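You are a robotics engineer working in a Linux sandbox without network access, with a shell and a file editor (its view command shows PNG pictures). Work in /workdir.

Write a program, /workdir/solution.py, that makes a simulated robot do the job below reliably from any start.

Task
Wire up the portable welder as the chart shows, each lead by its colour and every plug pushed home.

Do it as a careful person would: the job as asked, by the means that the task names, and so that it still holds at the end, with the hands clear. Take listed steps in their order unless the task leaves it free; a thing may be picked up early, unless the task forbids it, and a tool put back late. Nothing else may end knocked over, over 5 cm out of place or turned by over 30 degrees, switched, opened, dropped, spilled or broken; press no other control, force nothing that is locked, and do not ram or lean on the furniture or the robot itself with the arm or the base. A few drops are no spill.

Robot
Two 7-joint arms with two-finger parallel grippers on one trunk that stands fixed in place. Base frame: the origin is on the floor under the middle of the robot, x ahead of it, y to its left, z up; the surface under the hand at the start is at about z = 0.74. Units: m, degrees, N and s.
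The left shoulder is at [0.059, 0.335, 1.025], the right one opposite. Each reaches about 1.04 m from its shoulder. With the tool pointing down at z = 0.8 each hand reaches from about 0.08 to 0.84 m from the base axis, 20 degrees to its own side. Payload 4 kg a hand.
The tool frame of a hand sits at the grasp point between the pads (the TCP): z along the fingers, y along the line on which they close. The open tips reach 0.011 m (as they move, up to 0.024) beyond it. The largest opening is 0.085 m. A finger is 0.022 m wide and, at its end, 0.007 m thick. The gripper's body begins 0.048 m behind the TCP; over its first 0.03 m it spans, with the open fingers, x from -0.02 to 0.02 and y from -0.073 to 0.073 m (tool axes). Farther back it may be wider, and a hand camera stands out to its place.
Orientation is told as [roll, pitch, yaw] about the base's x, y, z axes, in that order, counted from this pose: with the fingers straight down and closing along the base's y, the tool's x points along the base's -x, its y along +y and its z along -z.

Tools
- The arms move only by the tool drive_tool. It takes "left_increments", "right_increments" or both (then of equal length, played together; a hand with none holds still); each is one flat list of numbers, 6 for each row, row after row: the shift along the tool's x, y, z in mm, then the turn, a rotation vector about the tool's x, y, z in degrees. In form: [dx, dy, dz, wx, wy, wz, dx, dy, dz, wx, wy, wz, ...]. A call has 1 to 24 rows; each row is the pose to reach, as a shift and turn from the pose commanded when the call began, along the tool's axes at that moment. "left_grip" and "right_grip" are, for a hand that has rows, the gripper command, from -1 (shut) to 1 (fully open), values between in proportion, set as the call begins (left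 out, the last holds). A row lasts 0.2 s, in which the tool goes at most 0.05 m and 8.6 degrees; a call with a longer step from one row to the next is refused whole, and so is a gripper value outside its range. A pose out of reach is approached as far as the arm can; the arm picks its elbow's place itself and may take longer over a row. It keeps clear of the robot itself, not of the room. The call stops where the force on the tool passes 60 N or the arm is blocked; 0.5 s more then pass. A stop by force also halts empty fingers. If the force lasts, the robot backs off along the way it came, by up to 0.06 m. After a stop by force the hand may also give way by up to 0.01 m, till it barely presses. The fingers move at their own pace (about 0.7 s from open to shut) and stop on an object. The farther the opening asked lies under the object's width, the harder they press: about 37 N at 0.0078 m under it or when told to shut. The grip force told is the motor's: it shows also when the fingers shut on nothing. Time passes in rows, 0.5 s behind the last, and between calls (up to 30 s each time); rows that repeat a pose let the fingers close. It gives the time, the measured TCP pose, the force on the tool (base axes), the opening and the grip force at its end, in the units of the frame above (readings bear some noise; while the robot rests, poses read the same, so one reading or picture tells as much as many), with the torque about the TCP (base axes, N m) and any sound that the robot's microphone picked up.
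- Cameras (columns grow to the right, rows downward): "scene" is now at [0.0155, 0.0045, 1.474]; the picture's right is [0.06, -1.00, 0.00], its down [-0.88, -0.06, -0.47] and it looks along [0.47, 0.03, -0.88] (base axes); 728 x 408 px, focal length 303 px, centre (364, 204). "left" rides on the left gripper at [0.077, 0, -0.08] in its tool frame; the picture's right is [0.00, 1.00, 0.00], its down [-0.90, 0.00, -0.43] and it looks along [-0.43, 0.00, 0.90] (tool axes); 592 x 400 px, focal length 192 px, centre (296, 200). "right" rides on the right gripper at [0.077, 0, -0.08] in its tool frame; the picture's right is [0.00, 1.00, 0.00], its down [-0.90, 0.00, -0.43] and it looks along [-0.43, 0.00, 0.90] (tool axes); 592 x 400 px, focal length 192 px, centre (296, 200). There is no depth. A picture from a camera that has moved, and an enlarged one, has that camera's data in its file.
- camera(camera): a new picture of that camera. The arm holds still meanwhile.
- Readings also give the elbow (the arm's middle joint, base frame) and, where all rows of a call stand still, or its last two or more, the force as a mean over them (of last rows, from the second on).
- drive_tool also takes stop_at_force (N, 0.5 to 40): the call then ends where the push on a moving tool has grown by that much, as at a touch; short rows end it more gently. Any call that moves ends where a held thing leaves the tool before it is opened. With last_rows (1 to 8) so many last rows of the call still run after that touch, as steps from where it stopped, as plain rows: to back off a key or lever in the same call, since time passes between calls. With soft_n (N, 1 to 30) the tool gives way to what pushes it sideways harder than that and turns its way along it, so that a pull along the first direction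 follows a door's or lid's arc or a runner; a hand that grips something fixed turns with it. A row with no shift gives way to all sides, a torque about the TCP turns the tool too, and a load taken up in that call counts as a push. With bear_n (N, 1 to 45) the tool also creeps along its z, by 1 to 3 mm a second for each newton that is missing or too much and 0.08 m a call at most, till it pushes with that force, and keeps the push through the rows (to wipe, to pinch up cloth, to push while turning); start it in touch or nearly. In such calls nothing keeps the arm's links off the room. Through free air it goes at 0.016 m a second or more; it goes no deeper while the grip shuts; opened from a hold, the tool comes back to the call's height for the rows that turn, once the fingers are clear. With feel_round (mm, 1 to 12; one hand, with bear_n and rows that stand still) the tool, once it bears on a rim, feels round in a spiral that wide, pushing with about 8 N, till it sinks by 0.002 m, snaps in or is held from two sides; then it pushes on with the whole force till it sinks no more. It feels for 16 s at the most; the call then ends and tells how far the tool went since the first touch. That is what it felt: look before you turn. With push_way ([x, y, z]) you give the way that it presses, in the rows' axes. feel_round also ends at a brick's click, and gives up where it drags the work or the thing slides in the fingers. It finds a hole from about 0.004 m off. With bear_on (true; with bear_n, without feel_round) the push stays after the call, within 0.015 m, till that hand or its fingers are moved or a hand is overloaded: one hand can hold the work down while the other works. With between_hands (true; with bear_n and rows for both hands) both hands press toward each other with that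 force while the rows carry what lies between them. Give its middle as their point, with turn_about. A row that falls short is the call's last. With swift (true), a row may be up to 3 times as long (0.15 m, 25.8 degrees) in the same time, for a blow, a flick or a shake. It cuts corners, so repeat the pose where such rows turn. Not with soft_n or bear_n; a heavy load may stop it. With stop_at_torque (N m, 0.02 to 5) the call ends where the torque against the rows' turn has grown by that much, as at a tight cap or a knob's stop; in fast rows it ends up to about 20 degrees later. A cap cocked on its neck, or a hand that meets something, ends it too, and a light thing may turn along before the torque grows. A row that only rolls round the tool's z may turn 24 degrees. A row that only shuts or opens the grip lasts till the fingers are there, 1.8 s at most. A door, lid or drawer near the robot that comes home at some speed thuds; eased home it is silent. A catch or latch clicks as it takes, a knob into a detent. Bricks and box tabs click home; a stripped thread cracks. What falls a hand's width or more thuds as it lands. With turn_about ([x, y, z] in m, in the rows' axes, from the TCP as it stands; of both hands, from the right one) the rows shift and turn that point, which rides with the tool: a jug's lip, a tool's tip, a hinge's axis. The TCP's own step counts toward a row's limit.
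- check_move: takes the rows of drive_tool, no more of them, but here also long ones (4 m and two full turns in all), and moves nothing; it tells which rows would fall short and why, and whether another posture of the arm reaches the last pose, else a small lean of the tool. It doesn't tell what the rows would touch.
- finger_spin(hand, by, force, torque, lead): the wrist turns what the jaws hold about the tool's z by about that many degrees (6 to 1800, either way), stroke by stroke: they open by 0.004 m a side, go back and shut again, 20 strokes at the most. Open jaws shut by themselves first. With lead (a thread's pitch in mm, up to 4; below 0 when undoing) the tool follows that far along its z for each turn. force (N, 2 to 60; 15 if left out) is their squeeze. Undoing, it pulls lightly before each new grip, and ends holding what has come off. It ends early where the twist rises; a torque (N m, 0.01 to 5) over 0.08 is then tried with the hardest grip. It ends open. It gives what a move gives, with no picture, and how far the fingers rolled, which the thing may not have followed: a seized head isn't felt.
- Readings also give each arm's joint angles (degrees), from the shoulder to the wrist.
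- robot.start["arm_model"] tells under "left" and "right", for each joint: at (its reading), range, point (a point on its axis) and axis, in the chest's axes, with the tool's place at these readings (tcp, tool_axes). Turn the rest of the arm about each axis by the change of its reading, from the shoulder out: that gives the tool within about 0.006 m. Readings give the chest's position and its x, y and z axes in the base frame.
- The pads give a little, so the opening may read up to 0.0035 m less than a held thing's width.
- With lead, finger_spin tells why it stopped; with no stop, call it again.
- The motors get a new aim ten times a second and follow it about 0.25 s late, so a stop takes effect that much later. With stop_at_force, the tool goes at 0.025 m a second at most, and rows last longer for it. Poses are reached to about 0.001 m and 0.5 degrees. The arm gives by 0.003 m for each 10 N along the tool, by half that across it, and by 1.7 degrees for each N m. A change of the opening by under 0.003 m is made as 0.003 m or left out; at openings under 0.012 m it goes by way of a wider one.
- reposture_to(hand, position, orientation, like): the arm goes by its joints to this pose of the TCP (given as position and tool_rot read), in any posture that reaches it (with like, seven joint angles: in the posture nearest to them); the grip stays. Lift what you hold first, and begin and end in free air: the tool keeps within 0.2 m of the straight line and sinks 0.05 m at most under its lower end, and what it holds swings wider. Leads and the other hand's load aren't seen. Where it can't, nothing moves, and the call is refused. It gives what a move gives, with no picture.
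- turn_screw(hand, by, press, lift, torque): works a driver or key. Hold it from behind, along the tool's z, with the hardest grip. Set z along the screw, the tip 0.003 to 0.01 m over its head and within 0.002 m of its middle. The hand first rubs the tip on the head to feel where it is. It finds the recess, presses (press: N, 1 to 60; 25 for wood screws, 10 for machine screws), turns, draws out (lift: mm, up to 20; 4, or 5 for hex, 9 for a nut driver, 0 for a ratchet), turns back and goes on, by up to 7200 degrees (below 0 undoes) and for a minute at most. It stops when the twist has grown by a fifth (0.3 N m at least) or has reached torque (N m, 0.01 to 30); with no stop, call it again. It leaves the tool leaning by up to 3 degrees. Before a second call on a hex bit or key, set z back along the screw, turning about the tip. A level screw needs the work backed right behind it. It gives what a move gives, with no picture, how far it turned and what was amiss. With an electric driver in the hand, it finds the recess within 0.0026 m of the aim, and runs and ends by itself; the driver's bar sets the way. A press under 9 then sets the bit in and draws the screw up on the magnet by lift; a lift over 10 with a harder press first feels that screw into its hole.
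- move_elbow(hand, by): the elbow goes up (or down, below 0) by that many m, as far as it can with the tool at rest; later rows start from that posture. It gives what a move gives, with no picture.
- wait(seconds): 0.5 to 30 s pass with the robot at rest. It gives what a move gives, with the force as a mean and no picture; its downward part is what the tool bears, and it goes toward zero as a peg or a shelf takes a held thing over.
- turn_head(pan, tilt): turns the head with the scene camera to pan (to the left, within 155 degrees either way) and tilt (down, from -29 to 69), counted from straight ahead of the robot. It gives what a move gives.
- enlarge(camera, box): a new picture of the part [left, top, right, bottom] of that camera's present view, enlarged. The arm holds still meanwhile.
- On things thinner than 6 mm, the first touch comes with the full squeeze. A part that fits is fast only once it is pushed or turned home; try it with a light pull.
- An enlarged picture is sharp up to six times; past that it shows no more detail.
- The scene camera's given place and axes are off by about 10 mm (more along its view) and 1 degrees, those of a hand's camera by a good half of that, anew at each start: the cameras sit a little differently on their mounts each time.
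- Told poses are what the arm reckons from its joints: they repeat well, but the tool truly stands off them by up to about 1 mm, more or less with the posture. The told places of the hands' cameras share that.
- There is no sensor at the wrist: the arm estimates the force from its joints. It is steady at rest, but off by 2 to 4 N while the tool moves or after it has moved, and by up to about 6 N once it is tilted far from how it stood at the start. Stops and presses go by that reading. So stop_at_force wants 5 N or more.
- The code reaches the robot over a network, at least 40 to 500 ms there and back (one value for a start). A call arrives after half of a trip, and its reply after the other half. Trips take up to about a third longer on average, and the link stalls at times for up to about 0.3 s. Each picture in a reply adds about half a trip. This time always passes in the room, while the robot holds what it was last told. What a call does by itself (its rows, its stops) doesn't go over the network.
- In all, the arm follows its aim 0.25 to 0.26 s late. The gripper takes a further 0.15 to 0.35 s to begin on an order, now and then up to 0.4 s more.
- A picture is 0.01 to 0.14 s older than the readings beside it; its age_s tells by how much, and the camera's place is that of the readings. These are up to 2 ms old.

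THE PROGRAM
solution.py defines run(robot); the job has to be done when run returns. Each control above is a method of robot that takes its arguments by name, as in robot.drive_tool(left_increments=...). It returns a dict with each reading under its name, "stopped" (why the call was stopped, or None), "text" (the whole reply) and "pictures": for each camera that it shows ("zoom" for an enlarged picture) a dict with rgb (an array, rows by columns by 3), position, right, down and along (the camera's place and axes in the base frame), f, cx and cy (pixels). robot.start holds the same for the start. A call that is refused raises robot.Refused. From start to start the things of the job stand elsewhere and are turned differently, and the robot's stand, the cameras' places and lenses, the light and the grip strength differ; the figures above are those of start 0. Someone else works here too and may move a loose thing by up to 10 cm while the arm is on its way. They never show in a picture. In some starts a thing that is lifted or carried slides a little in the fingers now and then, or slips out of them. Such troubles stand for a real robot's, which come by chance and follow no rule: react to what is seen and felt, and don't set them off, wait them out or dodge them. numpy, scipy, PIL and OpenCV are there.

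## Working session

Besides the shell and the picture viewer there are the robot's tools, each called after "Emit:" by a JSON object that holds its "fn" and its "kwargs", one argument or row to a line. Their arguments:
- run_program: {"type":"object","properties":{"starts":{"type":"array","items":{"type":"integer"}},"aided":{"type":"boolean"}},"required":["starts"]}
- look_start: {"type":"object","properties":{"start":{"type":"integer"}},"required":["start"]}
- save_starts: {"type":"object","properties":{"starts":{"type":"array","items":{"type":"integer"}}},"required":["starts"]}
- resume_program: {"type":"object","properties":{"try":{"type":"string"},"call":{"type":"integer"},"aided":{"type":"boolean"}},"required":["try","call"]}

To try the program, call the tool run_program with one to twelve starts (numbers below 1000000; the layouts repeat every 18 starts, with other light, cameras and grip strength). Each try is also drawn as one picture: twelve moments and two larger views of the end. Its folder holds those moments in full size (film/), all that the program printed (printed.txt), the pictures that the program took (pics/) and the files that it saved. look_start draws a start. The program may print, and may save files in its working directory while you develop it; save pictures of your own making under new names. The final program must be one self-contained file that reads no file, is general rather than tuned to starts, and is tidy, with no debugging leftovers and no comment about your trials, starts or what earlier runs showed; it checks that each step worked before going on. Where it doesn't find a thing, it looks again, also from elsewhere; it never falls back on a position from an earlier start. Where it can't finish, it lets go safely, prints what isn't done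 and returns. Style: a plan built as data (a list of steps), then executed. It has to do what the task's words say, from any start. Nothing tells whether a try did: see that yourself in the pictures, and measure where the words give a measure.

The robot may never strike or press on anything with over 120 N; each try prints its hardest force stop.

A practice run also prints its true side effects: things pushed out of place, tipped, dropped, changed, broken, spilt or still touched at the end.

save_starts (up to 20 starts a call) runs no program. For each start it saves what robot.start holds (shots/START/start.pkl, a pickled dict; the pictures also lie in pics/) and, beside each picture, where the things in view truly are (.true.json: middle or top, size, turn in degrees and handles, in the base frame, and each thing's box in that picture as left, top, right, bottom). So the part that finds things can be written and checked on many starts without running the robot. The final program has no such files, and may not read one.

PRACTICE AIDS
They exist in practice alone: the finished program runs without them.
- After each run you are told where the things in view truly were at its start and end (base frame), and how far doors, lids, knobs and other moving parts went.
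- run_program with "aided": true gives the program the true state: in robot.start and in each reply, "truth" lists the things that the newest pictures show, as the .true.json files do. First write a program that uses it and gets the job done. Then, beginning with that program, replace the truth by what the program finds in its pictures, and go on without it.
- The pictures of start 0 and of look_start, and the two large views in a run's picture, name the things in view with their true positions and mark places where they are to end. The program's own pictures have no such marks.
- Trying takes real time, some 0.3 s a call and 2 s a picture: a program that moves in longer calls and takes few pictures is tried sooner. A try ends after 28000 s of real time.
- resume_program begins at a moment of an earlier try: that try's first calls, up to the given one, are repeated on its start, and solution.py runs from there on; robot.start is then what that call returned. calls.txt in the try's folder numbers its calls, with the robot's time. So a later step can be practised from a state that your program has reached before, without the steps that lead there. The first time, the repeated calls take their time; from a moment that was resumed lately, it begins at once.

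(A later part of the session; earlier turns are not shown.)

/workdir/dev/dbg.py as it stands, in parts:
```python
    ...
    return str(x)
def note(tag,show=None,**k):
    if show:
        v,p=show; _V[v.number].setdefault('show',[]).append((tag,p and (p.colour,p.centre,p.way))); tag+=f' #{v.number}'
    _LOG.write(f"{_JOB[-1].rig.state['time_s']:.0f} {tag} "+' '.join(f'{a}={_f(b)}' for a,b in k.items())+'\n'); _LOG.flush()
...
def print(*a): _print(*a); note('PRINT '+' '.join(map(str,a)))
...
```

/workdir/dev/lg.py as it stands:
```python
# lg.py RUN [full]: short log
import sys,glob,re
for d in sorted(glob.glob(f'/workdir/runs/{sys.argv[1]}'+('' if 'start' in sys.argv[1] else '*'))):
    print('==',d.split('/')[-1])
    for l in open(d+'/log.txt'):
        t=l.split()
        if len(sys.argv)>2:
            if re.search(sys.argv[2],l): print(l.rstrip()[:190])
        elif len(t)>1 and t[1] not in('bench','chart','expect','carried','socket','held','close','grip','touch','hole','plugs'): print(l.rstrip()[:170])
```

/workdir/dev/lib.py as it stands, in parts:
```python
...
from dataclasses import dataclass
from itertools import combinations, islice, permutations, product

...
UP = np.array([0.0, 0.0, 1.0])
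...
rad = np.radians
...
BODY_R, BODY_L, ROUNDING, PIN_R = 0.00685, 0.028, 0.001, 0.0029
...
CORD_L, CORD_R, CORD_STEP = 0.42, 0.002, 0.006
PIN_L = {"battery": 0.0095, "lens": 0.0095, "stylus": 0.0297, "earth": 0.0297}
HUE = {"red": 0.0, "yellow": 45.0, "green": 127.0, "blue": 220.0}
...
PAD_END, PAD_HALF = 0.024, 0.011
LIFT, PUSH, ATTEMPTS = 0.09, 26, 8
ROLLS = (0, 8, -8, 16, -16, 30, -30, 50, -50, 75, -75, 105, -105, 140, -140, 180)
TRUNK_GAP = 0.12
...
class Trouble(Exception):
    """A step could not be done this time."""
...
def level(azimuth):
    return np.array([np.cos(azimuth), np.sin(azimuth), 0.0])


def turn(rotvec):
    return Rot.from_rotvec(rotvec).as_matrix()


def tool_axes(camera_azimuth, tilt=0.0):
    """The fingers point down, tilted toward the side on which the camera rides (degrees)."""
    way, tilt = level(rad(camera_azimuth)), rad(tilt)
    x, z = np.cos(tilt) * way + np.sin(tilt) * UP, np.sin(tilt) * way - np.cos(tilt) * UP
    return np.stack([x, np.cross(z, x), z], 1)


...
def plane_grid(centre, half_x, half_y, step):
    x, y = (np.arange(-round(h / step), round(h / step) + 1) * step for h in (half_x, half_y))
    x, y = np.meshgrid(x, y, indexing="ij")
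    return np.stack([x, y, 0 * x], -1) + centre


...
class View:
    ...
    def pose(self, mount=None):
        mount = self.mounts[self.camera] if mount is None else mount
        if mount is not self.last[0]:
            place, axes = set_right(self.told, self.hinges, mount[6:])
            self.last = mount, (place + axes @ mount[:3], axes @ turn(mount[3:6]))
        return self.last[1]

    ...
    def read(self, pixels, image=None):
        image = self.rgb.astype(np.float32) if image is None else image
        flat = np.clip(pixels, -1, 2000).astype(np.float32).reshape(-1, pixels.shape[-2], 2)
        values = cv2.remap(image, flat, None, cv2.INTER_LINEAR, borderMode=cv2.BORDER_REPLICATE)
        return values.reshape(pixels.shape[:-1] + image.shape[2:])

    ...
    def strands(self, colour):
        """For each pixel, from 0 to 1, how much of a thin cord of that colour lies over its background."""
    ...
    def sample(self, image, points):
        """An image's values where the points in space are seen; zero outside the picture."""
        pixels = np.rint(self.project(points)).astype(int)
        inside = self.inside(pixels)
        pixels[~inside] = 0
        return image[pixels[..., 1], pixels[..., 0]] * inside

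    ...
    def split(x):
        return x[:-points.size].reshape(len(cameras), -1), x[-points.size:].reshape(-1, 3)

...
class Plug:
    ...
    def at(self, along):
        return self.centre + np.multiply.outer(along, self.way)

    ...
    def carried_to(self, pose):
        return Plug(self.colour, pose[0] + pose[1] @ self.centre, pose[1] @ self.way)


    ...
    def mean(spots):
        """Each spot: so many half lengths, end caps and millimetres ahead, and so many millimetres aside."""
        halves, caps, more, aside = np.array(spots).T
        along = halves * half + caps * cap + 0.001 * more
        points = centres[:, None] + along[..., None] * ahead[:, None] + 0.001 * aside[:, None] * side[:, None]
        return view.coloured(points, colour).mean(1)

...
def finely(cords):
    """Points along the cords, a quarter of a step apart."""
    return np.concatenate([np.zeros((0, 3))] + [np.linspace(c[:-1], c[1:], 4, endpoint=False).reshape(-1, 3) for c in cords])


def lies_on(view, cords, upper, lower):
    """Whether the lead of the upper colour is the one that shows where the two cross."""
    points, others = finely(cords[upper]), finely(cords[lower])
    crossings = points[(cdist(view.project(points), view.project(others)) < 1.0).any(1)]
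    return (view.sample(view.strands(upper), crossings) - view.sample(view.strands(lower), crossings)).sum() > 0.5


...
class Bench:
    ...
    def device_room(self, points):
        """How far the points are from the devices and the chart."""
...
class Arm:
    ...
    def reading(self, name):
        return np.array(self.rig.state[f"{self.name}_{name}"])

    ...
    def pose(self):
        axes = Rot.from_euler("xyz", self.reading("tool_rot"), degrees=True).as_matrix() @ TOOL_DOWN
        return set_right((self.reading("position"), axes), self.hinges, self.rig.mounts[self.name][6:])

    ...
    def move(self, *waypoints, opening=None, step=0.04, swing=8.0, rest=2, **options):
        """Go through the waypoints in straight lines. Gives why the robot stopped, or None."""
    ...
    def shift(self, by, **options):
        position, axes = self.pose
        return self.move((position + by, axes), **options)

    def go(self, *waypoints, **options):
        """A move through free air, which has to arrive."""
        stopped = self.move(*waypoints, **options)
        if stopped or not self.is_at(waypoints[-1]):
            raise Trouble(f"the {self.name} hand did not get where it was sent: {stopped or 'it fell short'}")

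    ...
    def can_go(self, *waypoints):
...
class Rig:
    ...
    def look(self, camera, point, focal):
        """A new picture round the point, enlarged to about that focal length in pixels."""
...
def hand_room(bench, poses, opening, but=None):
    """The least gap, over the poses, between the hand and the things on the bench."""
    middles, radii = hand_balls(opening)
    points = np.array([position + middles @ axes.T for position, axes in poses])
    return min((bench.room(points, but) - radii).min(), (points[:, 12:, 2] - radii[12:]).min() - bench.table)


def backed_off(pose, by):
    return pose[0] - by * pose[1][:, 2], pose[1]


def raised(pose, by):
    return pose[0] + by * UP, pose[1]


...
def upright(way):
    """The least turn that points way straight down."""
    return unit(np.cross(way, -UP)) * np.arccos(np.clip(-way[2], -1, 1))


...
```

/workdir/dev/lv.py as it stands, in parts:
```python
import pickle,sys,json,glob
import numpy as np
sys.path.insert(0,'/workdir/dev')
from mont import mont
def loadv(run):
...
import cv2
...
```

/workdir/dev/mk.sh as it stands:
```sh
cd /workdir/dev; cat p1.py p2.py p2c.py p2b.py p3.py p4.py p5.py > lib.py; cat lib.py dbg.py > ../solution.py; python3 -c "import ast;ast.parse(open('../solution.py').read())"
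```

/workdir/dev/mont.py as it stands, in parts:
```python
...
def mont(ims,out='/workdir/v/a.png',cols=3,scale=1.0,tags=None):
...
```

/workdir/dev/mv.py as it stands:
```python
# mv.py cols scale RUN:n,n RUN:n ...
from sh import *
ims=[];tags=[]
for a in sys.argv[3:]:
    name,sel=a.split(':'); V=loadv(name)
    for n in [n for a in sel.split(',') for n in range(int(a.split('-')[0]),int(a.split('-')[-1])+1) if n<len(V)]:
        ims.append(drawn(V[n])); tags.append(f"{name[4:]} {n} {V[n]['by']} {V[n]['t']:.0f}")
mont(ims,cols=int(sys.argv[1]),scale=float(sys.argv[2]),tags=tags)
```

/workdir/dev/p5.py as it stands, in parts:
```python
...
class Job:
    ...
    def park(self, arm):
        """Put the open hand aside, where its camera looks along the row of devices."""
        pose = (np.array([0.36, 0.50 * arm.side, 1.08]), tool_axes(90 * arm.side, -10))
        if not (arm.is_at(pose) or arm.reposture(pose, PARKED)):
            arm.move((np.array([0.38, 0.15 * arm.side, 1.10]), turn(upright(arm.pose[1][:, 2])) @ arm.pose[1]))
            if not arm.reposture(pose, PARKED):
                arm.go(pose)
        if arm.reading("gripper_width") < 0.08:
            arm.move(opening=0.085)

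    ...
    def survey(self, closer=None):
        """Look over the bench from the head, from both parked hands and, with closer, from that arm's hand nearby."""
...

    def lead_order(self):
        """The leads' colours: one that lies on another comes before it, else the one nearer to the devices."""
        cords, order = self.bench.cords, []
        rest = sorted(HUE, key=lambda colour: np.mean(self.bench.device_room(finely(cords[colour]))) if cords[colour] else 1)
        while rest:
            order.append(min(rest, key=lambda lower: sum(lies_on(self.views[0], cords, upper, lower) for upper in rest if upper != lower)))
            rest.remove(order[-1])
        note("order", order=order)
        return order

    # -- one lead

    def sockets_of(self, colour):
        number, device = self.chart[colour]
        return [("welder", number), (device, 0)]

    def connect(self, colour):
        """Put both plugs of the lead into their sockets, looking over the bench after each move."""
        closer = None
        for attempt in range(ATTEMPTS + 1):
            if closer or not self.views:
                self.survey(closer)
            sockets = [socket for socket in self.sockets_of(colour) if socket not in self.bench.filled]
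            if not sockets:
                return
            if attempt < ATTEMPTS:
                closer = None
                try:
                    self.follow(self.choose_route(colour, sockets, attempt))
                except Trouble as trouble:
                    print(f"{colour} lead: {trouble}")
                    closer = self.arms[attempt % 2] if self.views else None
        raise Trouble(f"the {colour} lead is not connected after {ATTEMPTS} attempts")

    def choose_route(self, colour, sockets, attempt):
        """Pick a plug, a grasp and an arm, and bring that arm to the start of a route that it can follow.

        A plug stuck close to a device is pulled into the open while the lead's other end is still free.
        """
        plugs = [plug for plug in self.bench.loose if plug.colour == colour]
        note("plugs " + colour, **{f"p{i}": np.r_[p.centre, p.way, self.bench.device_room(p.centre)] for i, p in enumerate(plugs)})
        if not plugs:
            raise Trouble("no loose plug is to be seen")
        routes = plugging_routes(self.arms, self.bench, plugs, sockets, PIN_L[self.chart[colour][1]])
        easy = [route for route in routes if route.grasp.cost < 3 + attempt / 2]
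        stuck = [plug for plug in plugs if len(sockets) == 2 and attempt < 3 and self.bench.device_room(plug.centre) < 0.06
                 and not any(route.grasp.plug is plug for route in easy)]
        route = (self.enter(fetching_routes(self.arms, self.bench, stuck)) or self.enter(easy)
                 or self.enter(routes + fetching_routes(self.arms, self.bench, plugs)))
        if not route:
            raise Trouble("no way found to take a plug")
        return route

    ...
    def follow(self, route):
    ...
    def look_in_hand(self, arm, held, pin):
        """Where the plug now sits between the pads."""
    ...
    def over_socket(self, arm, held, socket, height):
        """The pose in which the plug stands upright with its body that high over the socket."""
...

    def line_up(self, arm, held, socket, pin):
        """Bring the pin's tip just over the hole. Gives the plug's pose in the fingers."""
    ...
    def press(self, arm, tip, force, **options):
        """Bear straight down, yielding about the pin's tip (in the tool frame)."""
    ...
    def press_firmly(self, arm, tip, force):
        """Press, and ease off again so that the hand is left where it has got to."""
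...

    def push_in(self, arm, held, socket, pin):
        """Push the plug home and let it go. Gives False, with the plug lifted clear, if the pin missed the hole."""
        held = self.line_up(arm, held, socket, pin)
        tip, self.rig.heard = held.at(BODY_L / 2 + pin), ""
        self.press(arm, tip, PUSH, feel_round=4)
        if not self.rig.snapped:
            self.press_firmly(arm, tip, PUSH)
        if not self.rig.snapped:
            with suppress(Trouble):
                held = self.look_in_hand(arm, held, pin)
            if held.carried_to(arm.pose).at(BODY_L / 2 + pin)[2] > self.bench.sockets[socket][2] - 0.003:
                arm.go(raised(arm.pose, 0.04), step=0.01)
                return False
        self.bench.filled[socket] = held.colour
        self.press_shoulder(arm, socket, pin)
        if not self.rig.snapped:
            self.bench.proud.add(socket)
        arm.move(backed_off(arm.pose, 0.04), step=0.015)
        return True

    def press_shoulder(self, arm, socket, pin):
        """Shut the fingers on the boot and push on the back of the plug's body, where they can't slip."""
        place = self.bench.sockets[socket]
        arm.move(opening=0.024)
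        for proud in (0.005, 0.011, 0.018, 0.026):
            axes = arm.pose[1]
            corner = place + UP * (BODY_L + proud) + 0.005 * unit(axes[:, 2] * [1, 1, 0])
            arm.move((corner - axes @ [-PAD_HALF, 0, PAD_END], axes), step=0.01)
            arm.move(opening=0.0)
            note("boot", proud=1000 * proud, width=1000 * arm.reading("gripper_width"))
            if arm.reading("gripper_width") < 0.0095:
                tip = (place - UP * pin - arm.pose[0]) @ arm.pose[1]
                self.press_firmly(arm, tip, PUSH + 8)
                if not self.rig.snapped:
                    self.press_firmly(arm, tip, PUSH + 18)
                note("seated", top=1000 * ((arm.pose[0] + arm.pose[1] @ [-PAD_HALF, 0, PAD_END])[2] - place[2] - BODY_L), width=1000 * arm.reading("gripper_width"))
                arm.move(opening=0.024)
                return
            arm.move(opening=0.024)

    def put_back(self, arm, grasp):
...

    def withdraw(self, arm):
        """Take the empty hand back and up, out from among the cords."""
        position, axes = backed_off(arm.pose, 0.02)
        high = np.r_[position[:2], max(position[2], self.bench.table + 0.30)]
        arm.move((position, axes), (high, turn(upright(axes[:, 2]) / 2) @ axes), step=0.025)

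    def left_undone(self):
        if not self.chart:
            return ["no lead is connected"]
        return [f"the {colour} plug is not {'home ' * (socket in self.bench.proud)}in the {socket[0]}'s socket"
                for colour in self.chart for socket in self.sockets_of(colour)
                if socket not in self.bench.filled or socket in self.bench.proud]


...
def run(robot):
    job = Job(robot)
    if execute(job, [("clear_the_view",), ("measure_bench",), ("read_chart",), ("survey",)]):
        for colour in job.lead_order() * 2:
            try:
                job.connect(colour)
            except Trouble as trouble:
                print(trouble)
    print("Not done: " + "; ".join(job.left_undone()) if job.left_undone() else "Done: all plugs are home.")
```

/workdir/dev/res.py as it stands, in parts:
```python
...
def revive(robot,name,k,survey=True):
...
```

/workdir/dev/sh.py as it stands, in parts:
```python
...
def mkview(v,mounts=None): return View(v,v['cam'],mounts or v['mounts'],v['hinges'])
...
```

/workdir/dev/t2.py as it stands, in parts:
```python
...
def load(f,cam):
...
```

```bash
cd /workdir/dev; mkdir -p old6; cp p*.py old6/; python3 - <<'E'
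s=open('p5.py').read()
a=s.index('    def push_in(self'); b=s.index('    def press_shoulder(self')
s=s[:a]+'''    def push_in(self, arm, held, socket, pin):
        """Push the plug home and let it go. Gives False, with the plug lifted clear, if the pin missed the hole.

        A plug that stops just short without a snap has a cord under it: it is drawn out to comb that away.
        """
        for azimuth in COMBING + (None,):
            held = self.line_up(arm, held, socket, pin)
            tip, self.rig.heard = held.at(BODY_L / 2 + pin), ""
            self.press(arm, tip, PUSH, feel_round=4)
            if not self.rig.snapped:
                self.press_firmly(arm, tip, PUSH)
            if self.rig.snapped:
                break
            with suppress(Trouble):
                held = self.look_in_hand(arm, held, pin)
            front = held.carried_to(arm.pose).at(BODY_L / 2)
            proud = front[2] - self.bench.sockets[socket][2]
            note("stuck", proud=1000 * proud, off=1000 * (front - self.bench.sockets[socket]))
            if proud > pin - 0.003:
                arm.go(raised(arm.pose, 0.04), step=0.01)
                return False
            if azimuth is None or np.linalg.norm(held.at(BODY_L / 2 + pin) - tip) > 0.005:
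                break
            self.bench.sockets[socket] = front - proud * UP
            arm.go(raised(arm.pose, pin + 0.01), step=0.004)
            self.comb(arm, held, socket, pin, level(self.bench.yaws[socket[0]] + rad(azimuth)))
        self.bench.filled[socket] = held.colour
        self.press_shoulder(arm, socket, pin)
        if not self.rig.snapped:
            self.bench.proud.add(socket)
        arm.move(backed_off(arm.pose, 0.04), step=0.015)
        return True

    def comb(self, arm, held, socket, pin, way):
        """Draw the pin's tip that way across the socket, and come back from above so that no cord leans on the pin."""
        low, axes = self.over_socket(arm, held, socket, pin + 0.0005)

        def farthest(stroke):
            poses = [(low + share * stroke, axes) for share in np.linspace(0, 1, 9)]
            return ([poses[0]] + list(takewhile(lambda pose: hand_room(self.bench, [pose], 0.014) > 0.002, poses)))[-1]

        begin, end = farthest(-0.016 * way), farthest(0.036 * way)
        arm.move(raised((low, axes), 0.06), raised(begin, 0.06), raised(begin, 0.008), step=0.015)
        note("comb", begin=1000 * (begin[0] - low), end=1000 * (end[0] - low), peek=arm)
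        arm.move(begin, end, step=0.004, stop_at_force=8)
        note("combed", F=arm.reading("ft_force"), peek=arm)
        arm.go(raised(arm.pose, 0.06), raised((low, axes), 0.06), raised((low, axes), 0.018), step=0.015)
        note("back", peek=arm)

'''+s[b:]
a=s.index('    def withdraw(self'); b=s.index('    def left_undone(self')
s=s[:a]+'''    def withdraw(self, arm):
        """Take the empty hand up, out from among the cords; first back, where the trunk leaves room for that."""
        for back, tipped in product((0.02, 0.0), (0.5, 1.0, 0.0)):
            position, axes = backed_off(arm.pose, back)
            poses = (position, axes), (np.r_[position[:2], self.bench.table + CLEAR], turn(tipped * upright(axes[:, 2])) @ axes)
            if arm.pose[0][2] < self.bench.table + CLEAR - 0.04 and (arm.can_go(*poses) or not back):
                arm.move(*poses, step=0.025)

'''+s[b:]
s=s.replace('''        pose = (np.array([0.36, 0.50 * arm.side, 1.08]), tool_axes(90 * arm.side, -10))
''','''        pose = (np.array([0.36, 0.50 * arm.side, 1.08]), tool_axes(90 * arm.side, -10))
        if self.bench:
            self.withdraw(arm)
            if arm.pose[0][2] < self.bench.table + CLEAR - 0.1:
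                raise Trouble(f"the {arm.name} hand can't rise from the bench")
''')
open('p5.py','w').write(s)
s=open('p1.py').read()
s=s.replace("LIFT, PUSH, ATTEMPTS = 0.09, 26, 8\n","LIFT, CLEAR, PUSH, ATTEMPTS = 0.09, 0.33, 26, 8\nCOMBING = (180, 0, 130, -50, -130, 50)\n").replace("permutations, product","permutations, product, takewhile")
open('p1.py','w').write(s)
s=open('dbg.py').read()
s=s.replace("def note(tag,show=None,**k):\n","""def note(tag,show=None,peek=None,**k):
    if peek:
        r=peek.rig; p=peek.pose[0]+peek.pose[1]@[-0.02,0,0.022]; tag+=f' #{len(_V)}'
        r.look(peek.name,p,420); r.look('left' if peek.name=='right' else 'right',p,1150)
""")
open('dbg.py','w').write(s)
E
cat > x4.py <<'E'
def _run(robot):
    t=robot.start['time_s']
    name,colour=('028_start2','green') if t>400 else ('028_start17','yellow')
    V=_pk.load(open(f'/workdir/runs/{name}/views.pkl','rb')); S=[v['t'] for v in V if v['by']=='survey' and v['cam']=='scene']
    job=revive(robot,name,int(np.argmin(np.abs(np.array(S)-t))))
    job.follow(job.choose_route(colour,[s for s in job.sockets_of(colour) if s not in job.bench.filled],0))
    job.survey()
    print(job.bench.proud)
E
sh mk.sh; cat lib.py dbg.py res.py x4.py > ../solution.py
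```

```text
(no output)
```

Emit:
{"fn": "resume_program", "kwargs": {
  "try": "028_start2",
  "call": 236
}}

```text
start 2: the program ran to its end; ended at 614 s after 87 calls; force stops 0; side effects: none; picture: runs/029_start2/film.png
truly, at the start (base frame, m): yellow lead middle [0.251, 0.217, 0.743]; yellow plug middle [0.258, 0.093, 0.747], turned -157.0 degrees; yellow plug middle [0.297, 0.101, 0.747], turned -155.0 degrees; blue lead middle [0.37, -0.162, 0.743]; blue plug middle [0.348, -0.041, 0.747], turned -172.0 degrees; blue plug middle [0.388, -0.038, 0.747], turned -164.0 degrees; red lead middle [0.355, 0.211, 0.743]; red plug middle [0.335, 0.078, 0.747], turned -170.0 degrees; red plug middle [0.375, 0.078, 0.747], turned -13.0 degrees; green lead middle [0.277, -0.223, 0.743]; green plug middle [0.257, -0.09, 0.747], turned -14.0 degrees; green plug middle [0.297, -0.09, 0.747], turned -9.0 degrees; battery pack middle [0.456, 0.289, 0.765], turned -85.0 degrees; lens stand middle [0.508, 0.186, 0.795], turned -87.0 degrees; stylus stand middle [0.457, -0.148, 0.797], turned -94.0 degrees; portable welder middle [0.474, 0.02, 0.776], turned -90.0 degrees
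truly, at the end (base frame, m): yellow lead middle [0.251, 0.217, 0.743]; yellow plug middle [0.258, 0.093, 0.747], turned -157.0 degrees; yellow plug middle [0.297, 0.101, 0.747], turned -155.0 degrees; blue lead middle [0.445, 0.067, 0.83]; blue plug middle [0.477, 0.183, 0.782], turned -139.0 degrees; blue plug middle [0.45, 0.081, 0.827], turned 167.0 degrees; red lead middle [0.45, -0.007, 0.849]; red plug middle [0.423, -0.116, 0.784], turned -41.0 degrees; red plug middle [0.447, -0.044, 0.816], turned -28.0 degrees; green lead middle [0.458, -0.138, 0.83]; green plug middle [0.448, -0.002, 0.816], turned -151.0 degrees; green plug middle [0.468, -0.243, 0.784], turned 170.0 degrees; purple cloth middle [0.409, 0.519, 0.753], its own corners [[0.283, 0.609, 0.746], [0.282, 0.423, 0.748], [0.554, 0.449, 0.746], [0.547, 0.606, 0.746]], 64% lying open; pink mailer left inner wall middle [0.36, -0.498, 0.741], turned to 0.0 degrees (shut 90.0, open 0.0); pink mailer left wall top middle [0.36, -0.53, 0.741], turned to 0.0 degrees (shut 90.0, open 0.0); wooden tray middle [0.41, 0.515, 0.749], turned -90.0 degrees
truly, parts that move: pink mailer left inner wall turns from 90 (shut) to 0 (open) degrees: 0 at the start, 0 to 0 on the way, 0 at the end; pink mailer left wall top turns from 90 (shut) to 0 (open) degrees: 0 at the start, 0 to 0 on the way, 0 at the end; pink mailer left outer wall turns from 90 (shut) to 0 (open) degrees: -0 at the start, -0 to -0 on the way, -0 at the end
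set()
```

```bash
cd /workdir/dev; python3 lg.py 029_start2 'route|press|boot|seated|hole|PRINT|stuck|comb|back|held'
```

```text
== 029_start2
481 route arm=right socket=('welder', 2) style=[78 0.000 0.030 0.000] s=0.000 at=[0.364 -0.206 0.747] gcost=1.2 cost=4.1 tried=1
492 held #4 at=[-4.0 0.617 20.3] by=[0.593 0.617 0.334] slant=77 wy=-0.002 support=0.600
498 held #5 at=[-4.2 0.674 20.5] by=[-0.198 0.058 0.198] slant=77 wy=-0.002 support=0.533
502 hole #10 off=[-0.863 0.106 1.5] miss=0.124
502 held #11 at=[-3.7 0.681 19.9] by=[0.544 0.007 -0.566] slant=77 wy=-0.001 support=0.596
509 press n=26 heard=[] went=[-0.294 -0.190 -32] F=[3.2 2.4 -2.5] st=): it sank and bears again, or is held fro
511 press n=26 heard=[] went=[0.194 0.007 -1.9] F=[-0.300 1.8 25.8] st=
513 press n=2 heard=[] went=[0.308 -0.406 0.398] F=[5.8 2.8 3.0] st=
513 held #12 at=[-3.0 0.716 18.5] by=[0.691 0.035 -1.4] slant=80 wy=0.009 support=0.467
513 stuck proud=1.8 off=[-1.0 -0.015 1.8]
520 comb #13 begin=[16.0 0.020 0.000] end=[-36 -0.045 0.000]
525 combed #15 F=[3.3 2.8 -23.0]
529 back #17
529 held #19 at=[-4.3 0.517 19.2] by=[-1.4 -0.199 0.676] slant=84 wy=0.014 support=0.579
550 press n=26 heard=[] went=[1.2 -2.1 81] F=[3.5 3.5 -6.6] st=
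552 press n=26 heard=[] went=[-2.4 0.804 -60] F=[1.2 2.3 -3.5] st=
554 press n=2 heard=[] went=[0.605 -0.296 -15.4] F=[2.9 2.8 -3.7] st=
554 held #20 at=[-5.0 0.605 19.6] by=[-0.683 0.087 0.340] slant=88 wy=0.000 support=0.543
554 stuck proud=38 off=[-0.694 -0.849 38]
557 held #21 at=[-5.1 0.622 19.6] by=[-0.881 -0.052 -0.822] slant=88 wy=0.000 support=0.546
562 held #22 at=[-4.8 0.626 19.2] by=[0.301 0.003 -0.436] slant=87 wy=0.001 support=0.486
562 held #27 at=[-4.6 0.670 19.0] by=[0.191 0.045 -0.218] slant=87 wy=-0.001 support=0.479
569 held #28 at=[-4.9 0.630 19.4] by=[-0.332 -0.041 0.373] slant=87 wy=0.000 support=0.491
573 hole #33 off=[1.6 -0.353 -2.2] miss=0.292
573 held #34 at=[-4.5 0.694 18.8] by=[0.412 0.064 -0.531] slant=88 wy=0.004 support=0.568
580 press n=26 heard=[] went=[-0.700 0.012 -31] F=[0.600 2.5 -3.1] st=): it sank and bears again, or is held fro
582 press n=26 heard=[] went=[-0.009 0.010 -2.0] F=[-2.1 0.900 25.7] st=
584 press n=2 heard=[] went=[0.509 -0.907 0.700] F=[4.1 3.0 1.3] st=
584 held #35 at=[-2.7 0.905 16.1] by=[1.8 0.211 -2.8] slant=92 wy=0.017 support=0.509
584 stuck proud=4.2 off=[-3.3 1.1 4.2]
590 boot proud=5.0 width=8.1
592 press n=34 heard=[] went=[-0.110 0.509 -1.7] F=[-0.600 0.900 33] st=
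594 press n=2 heard=[] went=[0.309 -0.508 2.1] F=[2.3 3.7 2.5] st=
597 press n=44 heard=['snap'] went=[-0.114 0.513 -4.8] F=[-1.6 3.9 43] st=
599 press n=2 heard=['snap'] went=[0.411 -0.611 0.900] F=[3.6 4.6 2.4] st=
599 seated top=-0.284 width=8.1
614 PRINT set()
```

```bash
cd /workdir/dev; awk '$1>512 && $1<556' ../runs/029_start2/calls.log | cut -c1-200,290-400; python3 mv.py 4 0.68 029_start2:11-20,33,35
```

```text
513.2 press drive r n6 cmd=[0.0 0.0 0.0] got=[0.3 -0.4 0.4] F=[5.8, 2.8, 3.0] T=[-0.93, -0.67, -0.23] w=14.0 p=[0.436 0.010 0.836] q=[95 74 36 83 38 70 -139]  
517.4 push_in drive r n12 cmd=[-0.0 0.0 40] got=[-1.1 -0.2 36] F=[0.9, 0.7, -24.1] T=[-0.97, -0.07, -0.08] w=14.0 p=[0.435 0.010 0.873] q=[96 69 36 85 39 71 -136]  
520.5 comb drive r n12 cmd=[16.8 0.7 -0.3] got=[16.8 0.6 -0.1] F=[2.6, 2.3, -19.9] T=[-0.65, 0.26, -0.21] w=14.0 p=[0.452 0.011 0.872] q=[93 71 35 83 42 73 -137]  
525.1 comb drive r n18 cmd=[-52 -0.0 -8.2] got=[-51 -0.3 -8.2] F=[3.3, 2.8, -23.0] T=[-0.66, -0.08, -0.29] w=14.0 p=[0.401 0.010 0.864] q=[97 70 31 86 41 76 -141]  
528.7 comb drive r n13 cmd=[35 0.4 18.0] got=[35 1.0 18.4] F=[2.3, 1.7, -22.1] T=[-0.78, -0.05, -0.04] w=14.0 p=[0.436 0.011 0.883] q=[91 68 26.9 84 48 78 -141]  
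531.8 line_up drive r n5 cmd=[-0.9 -0.3 -14.8] got=[-1.3 -0.8 -15.0] F=[4.4, 2.8, -21.3] T=[-0.31, 0.07, -0.1] w=14.0 p=[0.435 0.011 0.868] q=[92 72 27.6 83 48 79 -144]  
549.5 press drive r n2 cmd=[0.0 0.0 0.0] got=[1.2 -2.1 81] F=[3.5, 3.5, -6.6] T=[-0.8, -0.77, -0.37] w=14.0 p=[0.436 0.009 0.949] q=[92 64 30 84 49 82 -138]  
552.1 press drive r n10 cmd=[0.0 0.0 0.0] got=[-2.4 0.8 -60] F=[1.2, 2.3, -3.5] T=[-0.34, -0.49, -0.1] w=14.0 p=[0.433 0.009 0.889] q=[93 69 29.4 86 49 77 -145]  
553.9 press drive r n6 cmd=[0.0 0.0 0.0] got=[0.6 -0.3 -15.4] F=[2.9, 2.8, -3.7] T=[-0.56, -0.47, -0.19] w=14.0 p=[0.434 0.009 0.873] q=[93 71 29.1 86 49 77 -146]  
```

View /workdir/v/a.png

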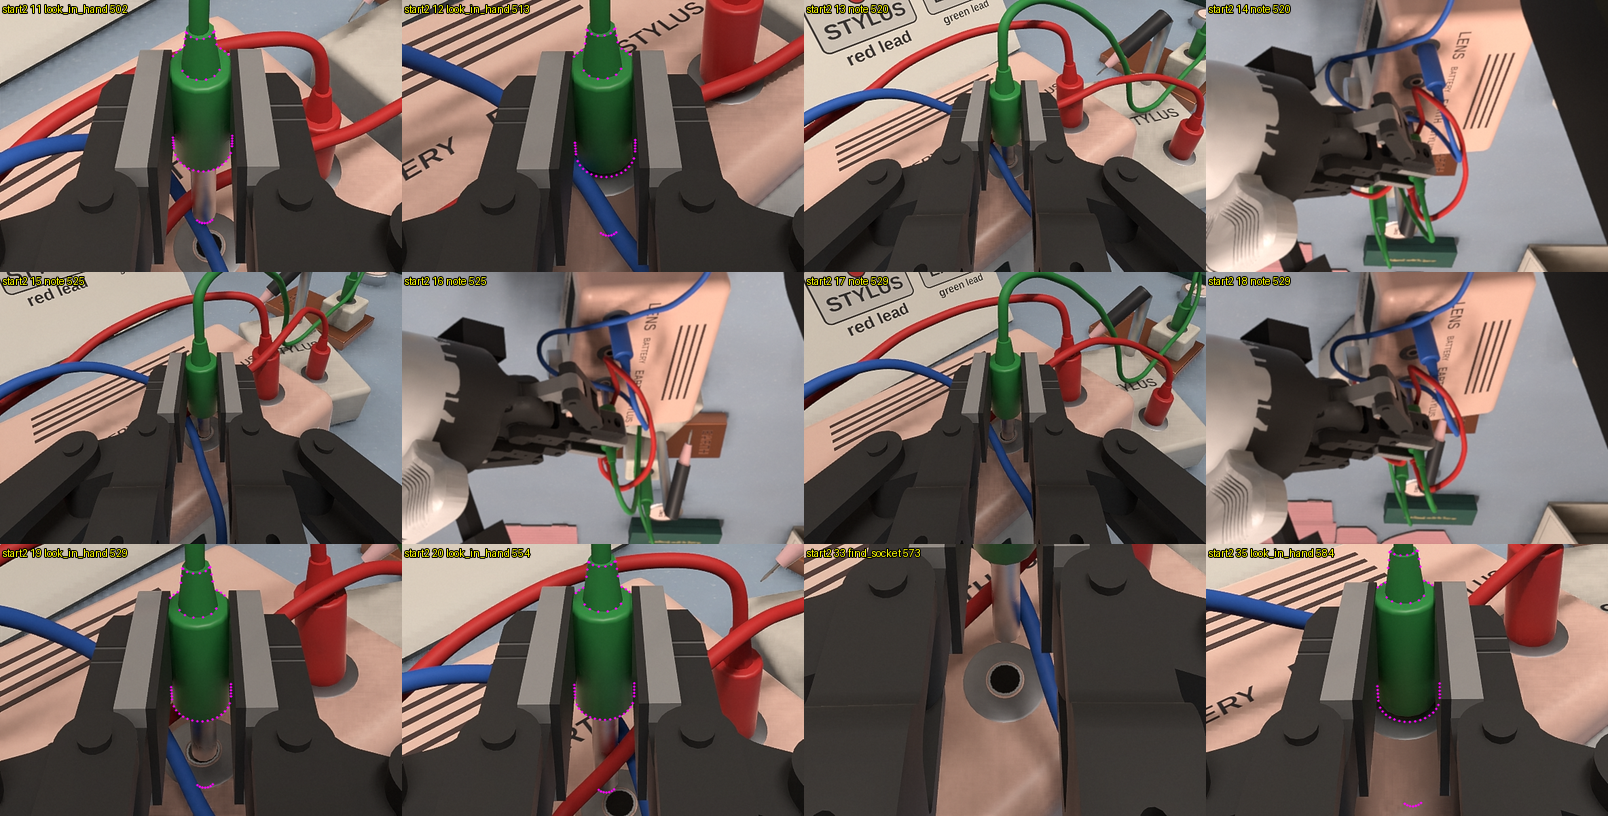

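```bash
cd /workdir/dev; cat > t38.py <<'E'
# final surveys: which finished cords pass near which sockets' columns
from off import *
import glob,collections
res=collections.defaultdict(list); n=0
for d in sorted(glob.glob('/workdir/runs/02[2378]*')):
    name=d.split('/')[-1]
    try: V=loadv(name)
    except Exception: continue
    S=[i for i,v in enumerate(V) if v['by']=='survey' and v['cam']=='scene']
    i=S[-1]; b0=V[i]['bench']
    if len(b0['filled'])<8: continue
    n+=1; views=[mkview(v) for v in V[i:i+3]]
    for s,p in b0['sockets'].items():
        g=plane_grid(p,0.02,0.02,0.0015).reshape(-1,3); g=g[np.linalg.norm(g-p,axis=1)<0.02]
        pts=(g[None]+np.arange(0.001,0.045,0.0015)[:,None,None]*UP).reshape(-1,3)
        for c in HUE:
            if c==b0['filled'][s]: continue
            sc=np.min([v.sample(v.strands(c),pts) for v in views],axis=0)
            if sc.max()>0.45:
                q=pts[sc>0.7*sc.max()]-p; q=q[np.argmin(np.linalg.norm(q[:,:2],axis=1))]
                res[s,c].append(f"r{1000*np.linalg.norm(q[:2]):.0f}h{1000*q[2]:.0f}")
print(n)
for k,v in sorted(res.items()): print(k,len(v),' '.join(v))
E
python3 t38.py
```

```text
23
(('battery', 0), 'blue') 14 r6h35 r8h40 r6h43 r5h37 r5h38 r7h43 r6h34 r15h35 r9h29 r8h32 r5h35 r5h35 r5h34 r5h43
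(('earth', 0), 'blue') 1 r14h1
(('lens', 0), 'yellow') 12 r8h26 r3h35 r8h34 r8h8 r7h32 r5h41 r8h32 r8h17 r8h20 r9h11 r7h5 r9h13
(('stylus', 0), 'blue') 1 r13h29
(('stylus', 0), 'green') 11 r8h11 r3h28 r7h1 r6h1 r0h28 r7h31 r4h41 r6h43 r6h31 r15h44 r8h1
(('welder', 0), 'red') 2 r6h44 r3h41
(('welder', 0), 'yellow') 16 r8h14 r11h8 r11h26 r12h1 r8h10 r10h25 r11h20 r10h7 r11h17 r10h17 r12h28 r10h4 r7h2 r8h31 r9h14 r11h40
(('welder', 1), 'blue') 14 r14h16 r14h44 r7h35 r5h44 r10h34 r15h13 r11h41 r8h40 r11h44 r7h38 r12h8 r13h1 r13h28 r10h41
(('welder', 1), 'red') 12 r12h17 r13h17 r19h22 r15h13 r11h17 r8h4 r7h2 r11h1 r10h22 r11h4 r3h8 r19h28
(('welder', 2), 'blue') 14 r8h40 r10h11 r11h5 r13h17 r19h14 r8h19 r11h28 r6h1 r17h4 r13h16 r3h43 r5h5 r12h2 r8h8
(('welder', 2), 'red') 8 r5h44 r13h29 r13h16 r14h43 r19h43 r9h4 r12h26 r20h34
(('welder', 2), 'yellow') 3 r12h16 r5h4 r8h35
(('welder', 3), 'blue') 4 r14h34 r15h22 r15h34 r5h40
(('welder', 3), 'green') 7 r2h40 r12h44 r3h41 r4h44 r13h37 r14h40 r8h16
(('welder', 3), 'yellow') 2 r8h44 r18h40
```

```bash
cd /workdir/dev; cat > t39.py <<'E'
from lv import *
import glob
ims=[];tags=[]
for k in range(18):
    ds=[d for d in sorted(glob.glob(f'/workdir/runs/02[238]_start{k}'))]
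    V=loadv(ds[-1].split('/')[-1]); v=[v for v in V if v['by']=='survey' and v['cam']=='scene'][0]
    ims.append(v['rgb'][40:390,60:680]); tags.append(str(k))
mont(ims,cols=4,scale=0.64,tags=tags)
E
python3 t39.py
```

```text
(no output)
```

View /workdir/v/a.png

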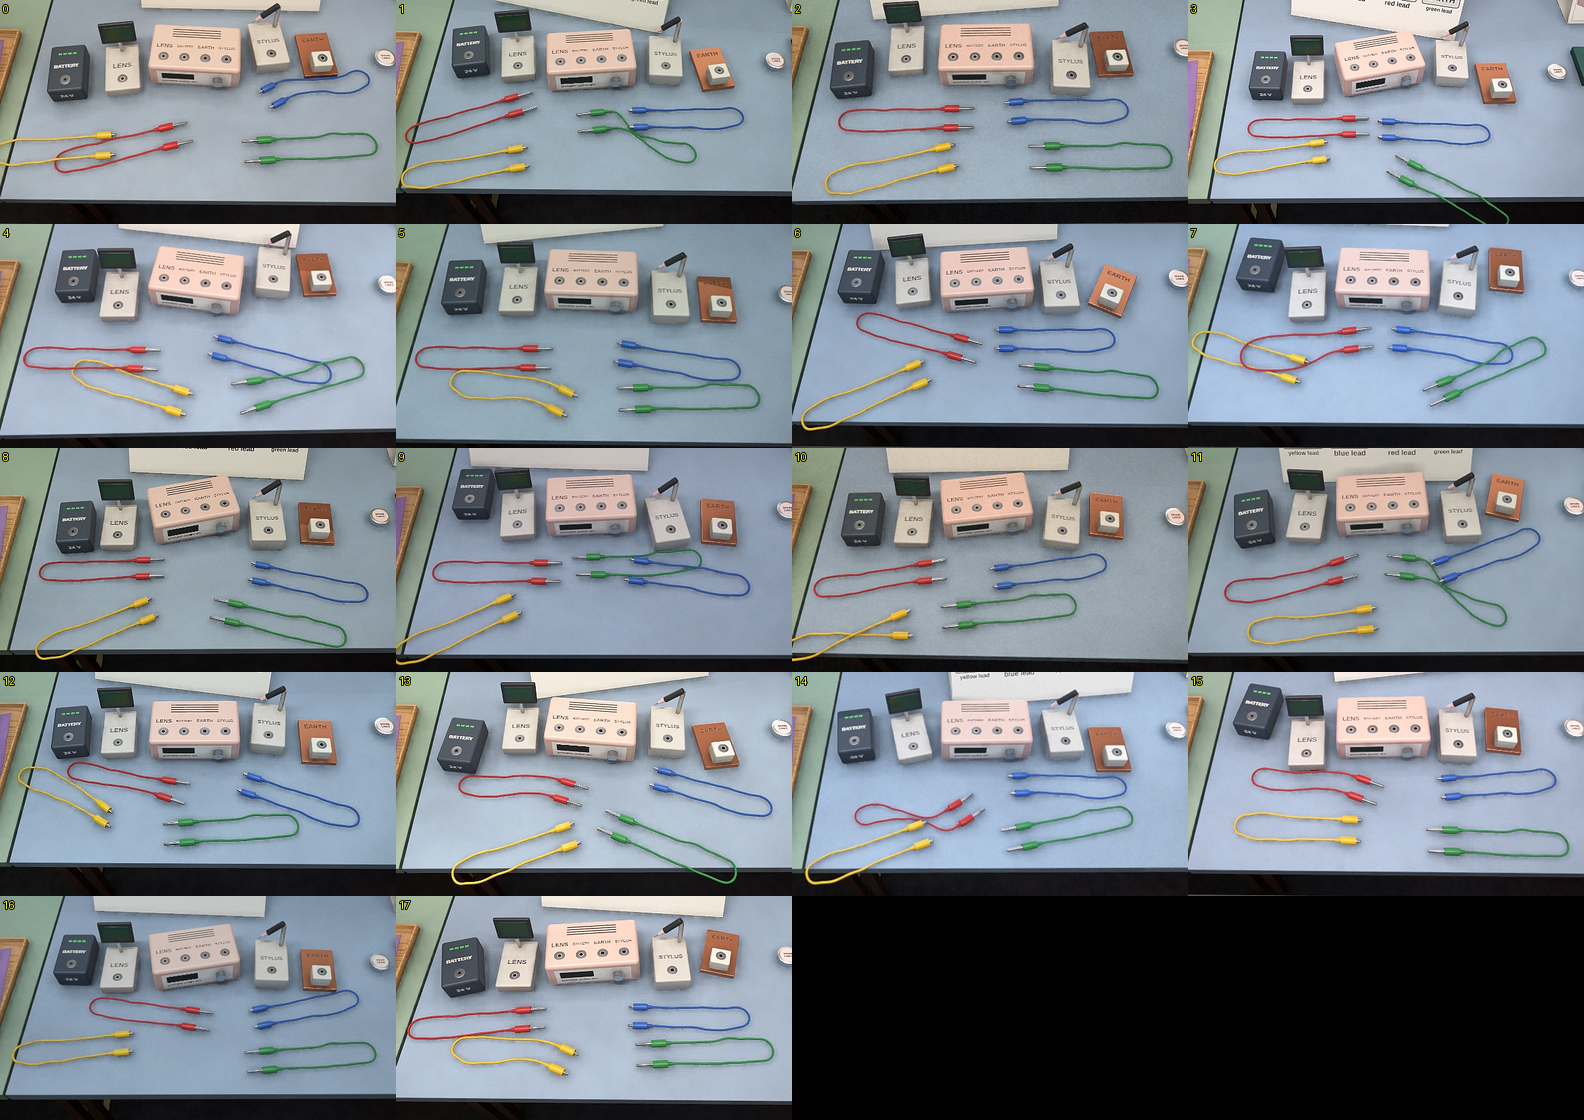

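```bash
cd /workdir/dev; python3 - <<'E'
s=open('p5.py').read(); o=open('old6/p5.py').read()
a=s.index('    def push_in(self'); b=s.index('    def press_shoulder(self')
s=s[:a]+o[o.index('    def push_in(self'):o.index('    def press_shoulder(self')]+s[b:]
s=s.replace('''                if not self.rig.snapped:
                    self.press_firmly(arm, tip, PUSH + 18)
''','''                if not self.rig.snapped:
                    self.press(arm, tip, PUSH + 18, soft_n=3, rest=10)
                    for _ in range(4):
                        if not self.rig.snapped and arm.reading("ft_force")[2] < 52:
                            arm.shift(-0.001 * UP, rest=4)
                            note("harder", F=arm.reading("ft_force"), heard=self.rig.heard.split())
                    self.press(arm, tip, 2, soft_n=3, rest=6)
''')
a=s.index('    def lead_order(self'); b=s.index('    # -- one lead')
s=s[:a]+'''    def lead_order(self):
        """The leads' colours: one that lies on another comes before it, else the one nearer to the devices."""
        cords, order = self.bench.cords, []
        rest = sorted(HUE, key=lambda colour: np.mean(self.bench.device_room(finely(cords[colour]))) if cords[colour] else 1)
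        while rest:
            order.append(min(rest, key=lambda lower: sum(lies_on(self.views[0], cords, upper, lower) for upper in rest if upper != lower)))
            rest.remove(order[-1])
        note("order", order=order)
        return order

    def wiring_plan(self):
        """The steps that connect the leads.

        A lead between two close sockets throws its slack over the welder, where it would get under
        the plugs that follow. So its device's end goes in first and its welder's end last.
        """
        leads = {colour: self.sockets_of(colour) for colour in self.lead_order()}
        slack = [colour for colour, (a, b) in leads.items() if np.linalg.norm(self.bench.sockets[a] - self.bench.sockets[b]) < 0.42 * CORD_L]
        return ([("connect", colour, leads[colour][1:]) for colour in slack]
                + [("connect", colour, leads[colour]) for colour in leads if colour not in slack]
                + [("connect", colour, leads[colour]) for colour in sorted(slack, key=lambda c: -PIN_L[self.chart[c][1]])])

'''+s[b:]
s=s.replace('''    def connect(self, colour):
        """Put both plugs of the lead into their sockets, looking over the bench after each move."""''','''    def connect(self, colour, wanted):
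        """Put the lead's plugs into those sockets, looking over the bench after each move."""''')
s=s.replace("sockets = [socket for socket in self.sockets_of(colour) if socket not in self.bench.filled]\n            if not sockets","sockets = [socket for socket in wanted if socket not in self.bench.filled]\n            if not sockets")
s=s.replace("if len(sockets) == 2 and attempt < 3 and","if len(plugs) == 2 and attempt < 3 and")
s=s.replace('''        for colour in job.lead_order() * 2:
            try:
                job.connect(colour)''','''        for _, colour, sockets in job.wiring_plan() * 2:
            try:
                job.connect(colour, sockets)''')
open('p5.py','w').write(s)
s=open('p1.py').read()
s=s.replace("COMBING = (180, 0, 130, -50, -130, 50)\n","").replace(", takewhile","")
open('p1.py','w').write(s)
E
sh mk.sh; cat lib.py dbg.py res.py x4.py > ../solution.py
python3 - <<'E'
import sys; sys.path.insert(0,'/workdir/dev')
from lv import *
import glob
D=[]
for k in range(18):
    ds=[d for d in sorted(glob.glob(f'/workdir/runs/02[238]_start{k}'))]
    V=loadv(ds[-1].split('/')[-1]); s=[v for v in V if v['by']=='survey'][0]['bench']['sockets']
    D.append([np.linalg.norm(s['welder',i]-s[d,0]) for i,d in enumerate(['lens','battery','earth','stylus'])])
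print(np.min(D,0).round(3),np.max(D,0).round(3))
E
```

```text
[0.097 0.23  0.234 0.048] [0.116 0.251 0.253 0.112]
```

Emit:
{"fn": "resume_program", "kwargs": {
  "try": "028_start2",
  "call": 236
}}

```text
start 2: the program ran to its end; ended at 542 s after 46 calls; force stops 0; side effects: none; picture: runs/030_start2/film.png
truly, at the start (base frame, m): yellow lead middle [0.251, 0.217, 0.743]; yellow plug middle [0.258, 0.093, 0.747], turned -157.0 degrees; yellow plug middle [0.297, 0.101, 0.747], turned -155.0 degrees; blue lead middle [0.37, -0.162, 0.743]; blue plug middle [0.348, -0.041, 0.747], turned -172.0 degrees; blue plug middle [0.388, -0.038, 0.747], turned -164.0 degrees; red lead middle [0.355, 0.211, 0.743]; red plug middle [0.335, 0.078, 0.747], turned -170.0 degrees; red plug middle [0.375, 0.078, 0.747], turned -13.0 degrees; green lead middle [0.277, -0.223, 0.743]; green plug middle [0.257, -0.09, 0.747], turned -14.0 degrees; green plug middle [0.297, -0.09, 0.747], turned -9.0 degrees; battery pack middle [0.456, 0.289, 0.765], turned -85.0 degrees; lens stand middle [0.508, 0.186, 0.795], turned -87.0 degrees; stylus stand middle [0.457, -0.148, 0.797], turned -94.0 degrees; portable welder middle [0.474, 0.02, 0.776], turned -90.0 degrees
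truly, at the end (base frame, m): yellow lead middle [0.251, 0.217, 0.743]; yellow plug middle [0.258, 0.093, 0.747], turned -157.0 degrees; yellow plug middle [0.297, 0.101, 0.747], turned -155.0 degrees; blue lead middle [0.446, 0.073, 0.828]; blue plug middle [0.477, 0.183, 0.782], turned -139.0 degrees; blue plug middle [0.452, 0.082, 0.827], turned 168.0 degrees; red lead middle [0.451, -0.015, 0.842]; red plug middle [0.427, -0.146, 0.784], turned -20.0 degrees; red plug middle [0.452, -0.043, 0.816], turned -27.0 degrees; green lead middle [0.444, -0.145, 0.828]; green plug middle [0.452, -0.001, 0.819], turned -159.0 degrees; green plug middle [0.468, -0.243, 0.784], turned 170.0 degrees; purple cloth middle [0.409, 0.519, 0.753], its own corners [[0.283, 0.609, 0.746], [0.282, 0.423, 0.748], [0.554, 0.449, 0.746], [0.547, 0.606, 0.746]], 64% lying open; pink mailer left inner wall middle [0.36, -0.498, 0.741], turned to 0.0 degrees (shut 90.0, open 0.0); pink mailer left wall top middle [0.36, -0.53, 0.741], turned to 0.0 degrees (shut 90.0, open 0.0); wooden tray middle [0.41, 0.515, 0.749], turned -90.0 degrees
truly, parts that move: pink mailer left inner wall turns from 90 (shut) to 0 (open) degrees: 0 at the start, 0 to 0 on the way, 0 at the end; pink mailer left wall top turns from 90 (shut) to 0 (open) degrees: 0 at the start, 0 to 0 on the way, 0 at the end
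set()
```

```bash
cd /workdir/dev; python3 lg.py 030_start2 'press|boot|seated|hole|PRINT|harder'; sh mk.sh
```

```text
== 030_start2
502 hole #10 off=[-0.510 0.088 0.696] miss=0.159
508 press n=26 heard=[] went=[0.407 -1.6 -31] F=[2.1 1.8 -2.4] st=): it sank and bears again, or is held fro
511 press n=26 heard=[] went=[-0.406 0.408 -1.8] F=[-0.300 1.7 26.2] st=
513 press n=2 heard=[] went=[0.707 -0.708 0.697] F=[4.1 1.9 2.3] st=
518 boot proud=5.0 width=8.1
521 press n=34 heard=[] went=[-0.709 0.313 -2.3] F=[-0.200 2.9 34] st=
523 press n=2 heard=[] went=[0.405 -0.306 0.697] F=[6.1 4.7 2.5] st=
526 press n=44 heard=['snap'] went=[-1.3 0.420 -2.1] F=[0.000 5.4 44] st=
527 press n=2 heard=['snap'] went=[0.507 -0.509 1.5] F=[6.3 4.2 1.4] st=
527 seated top=1.5 width=8.1
542 PRINT set()
```

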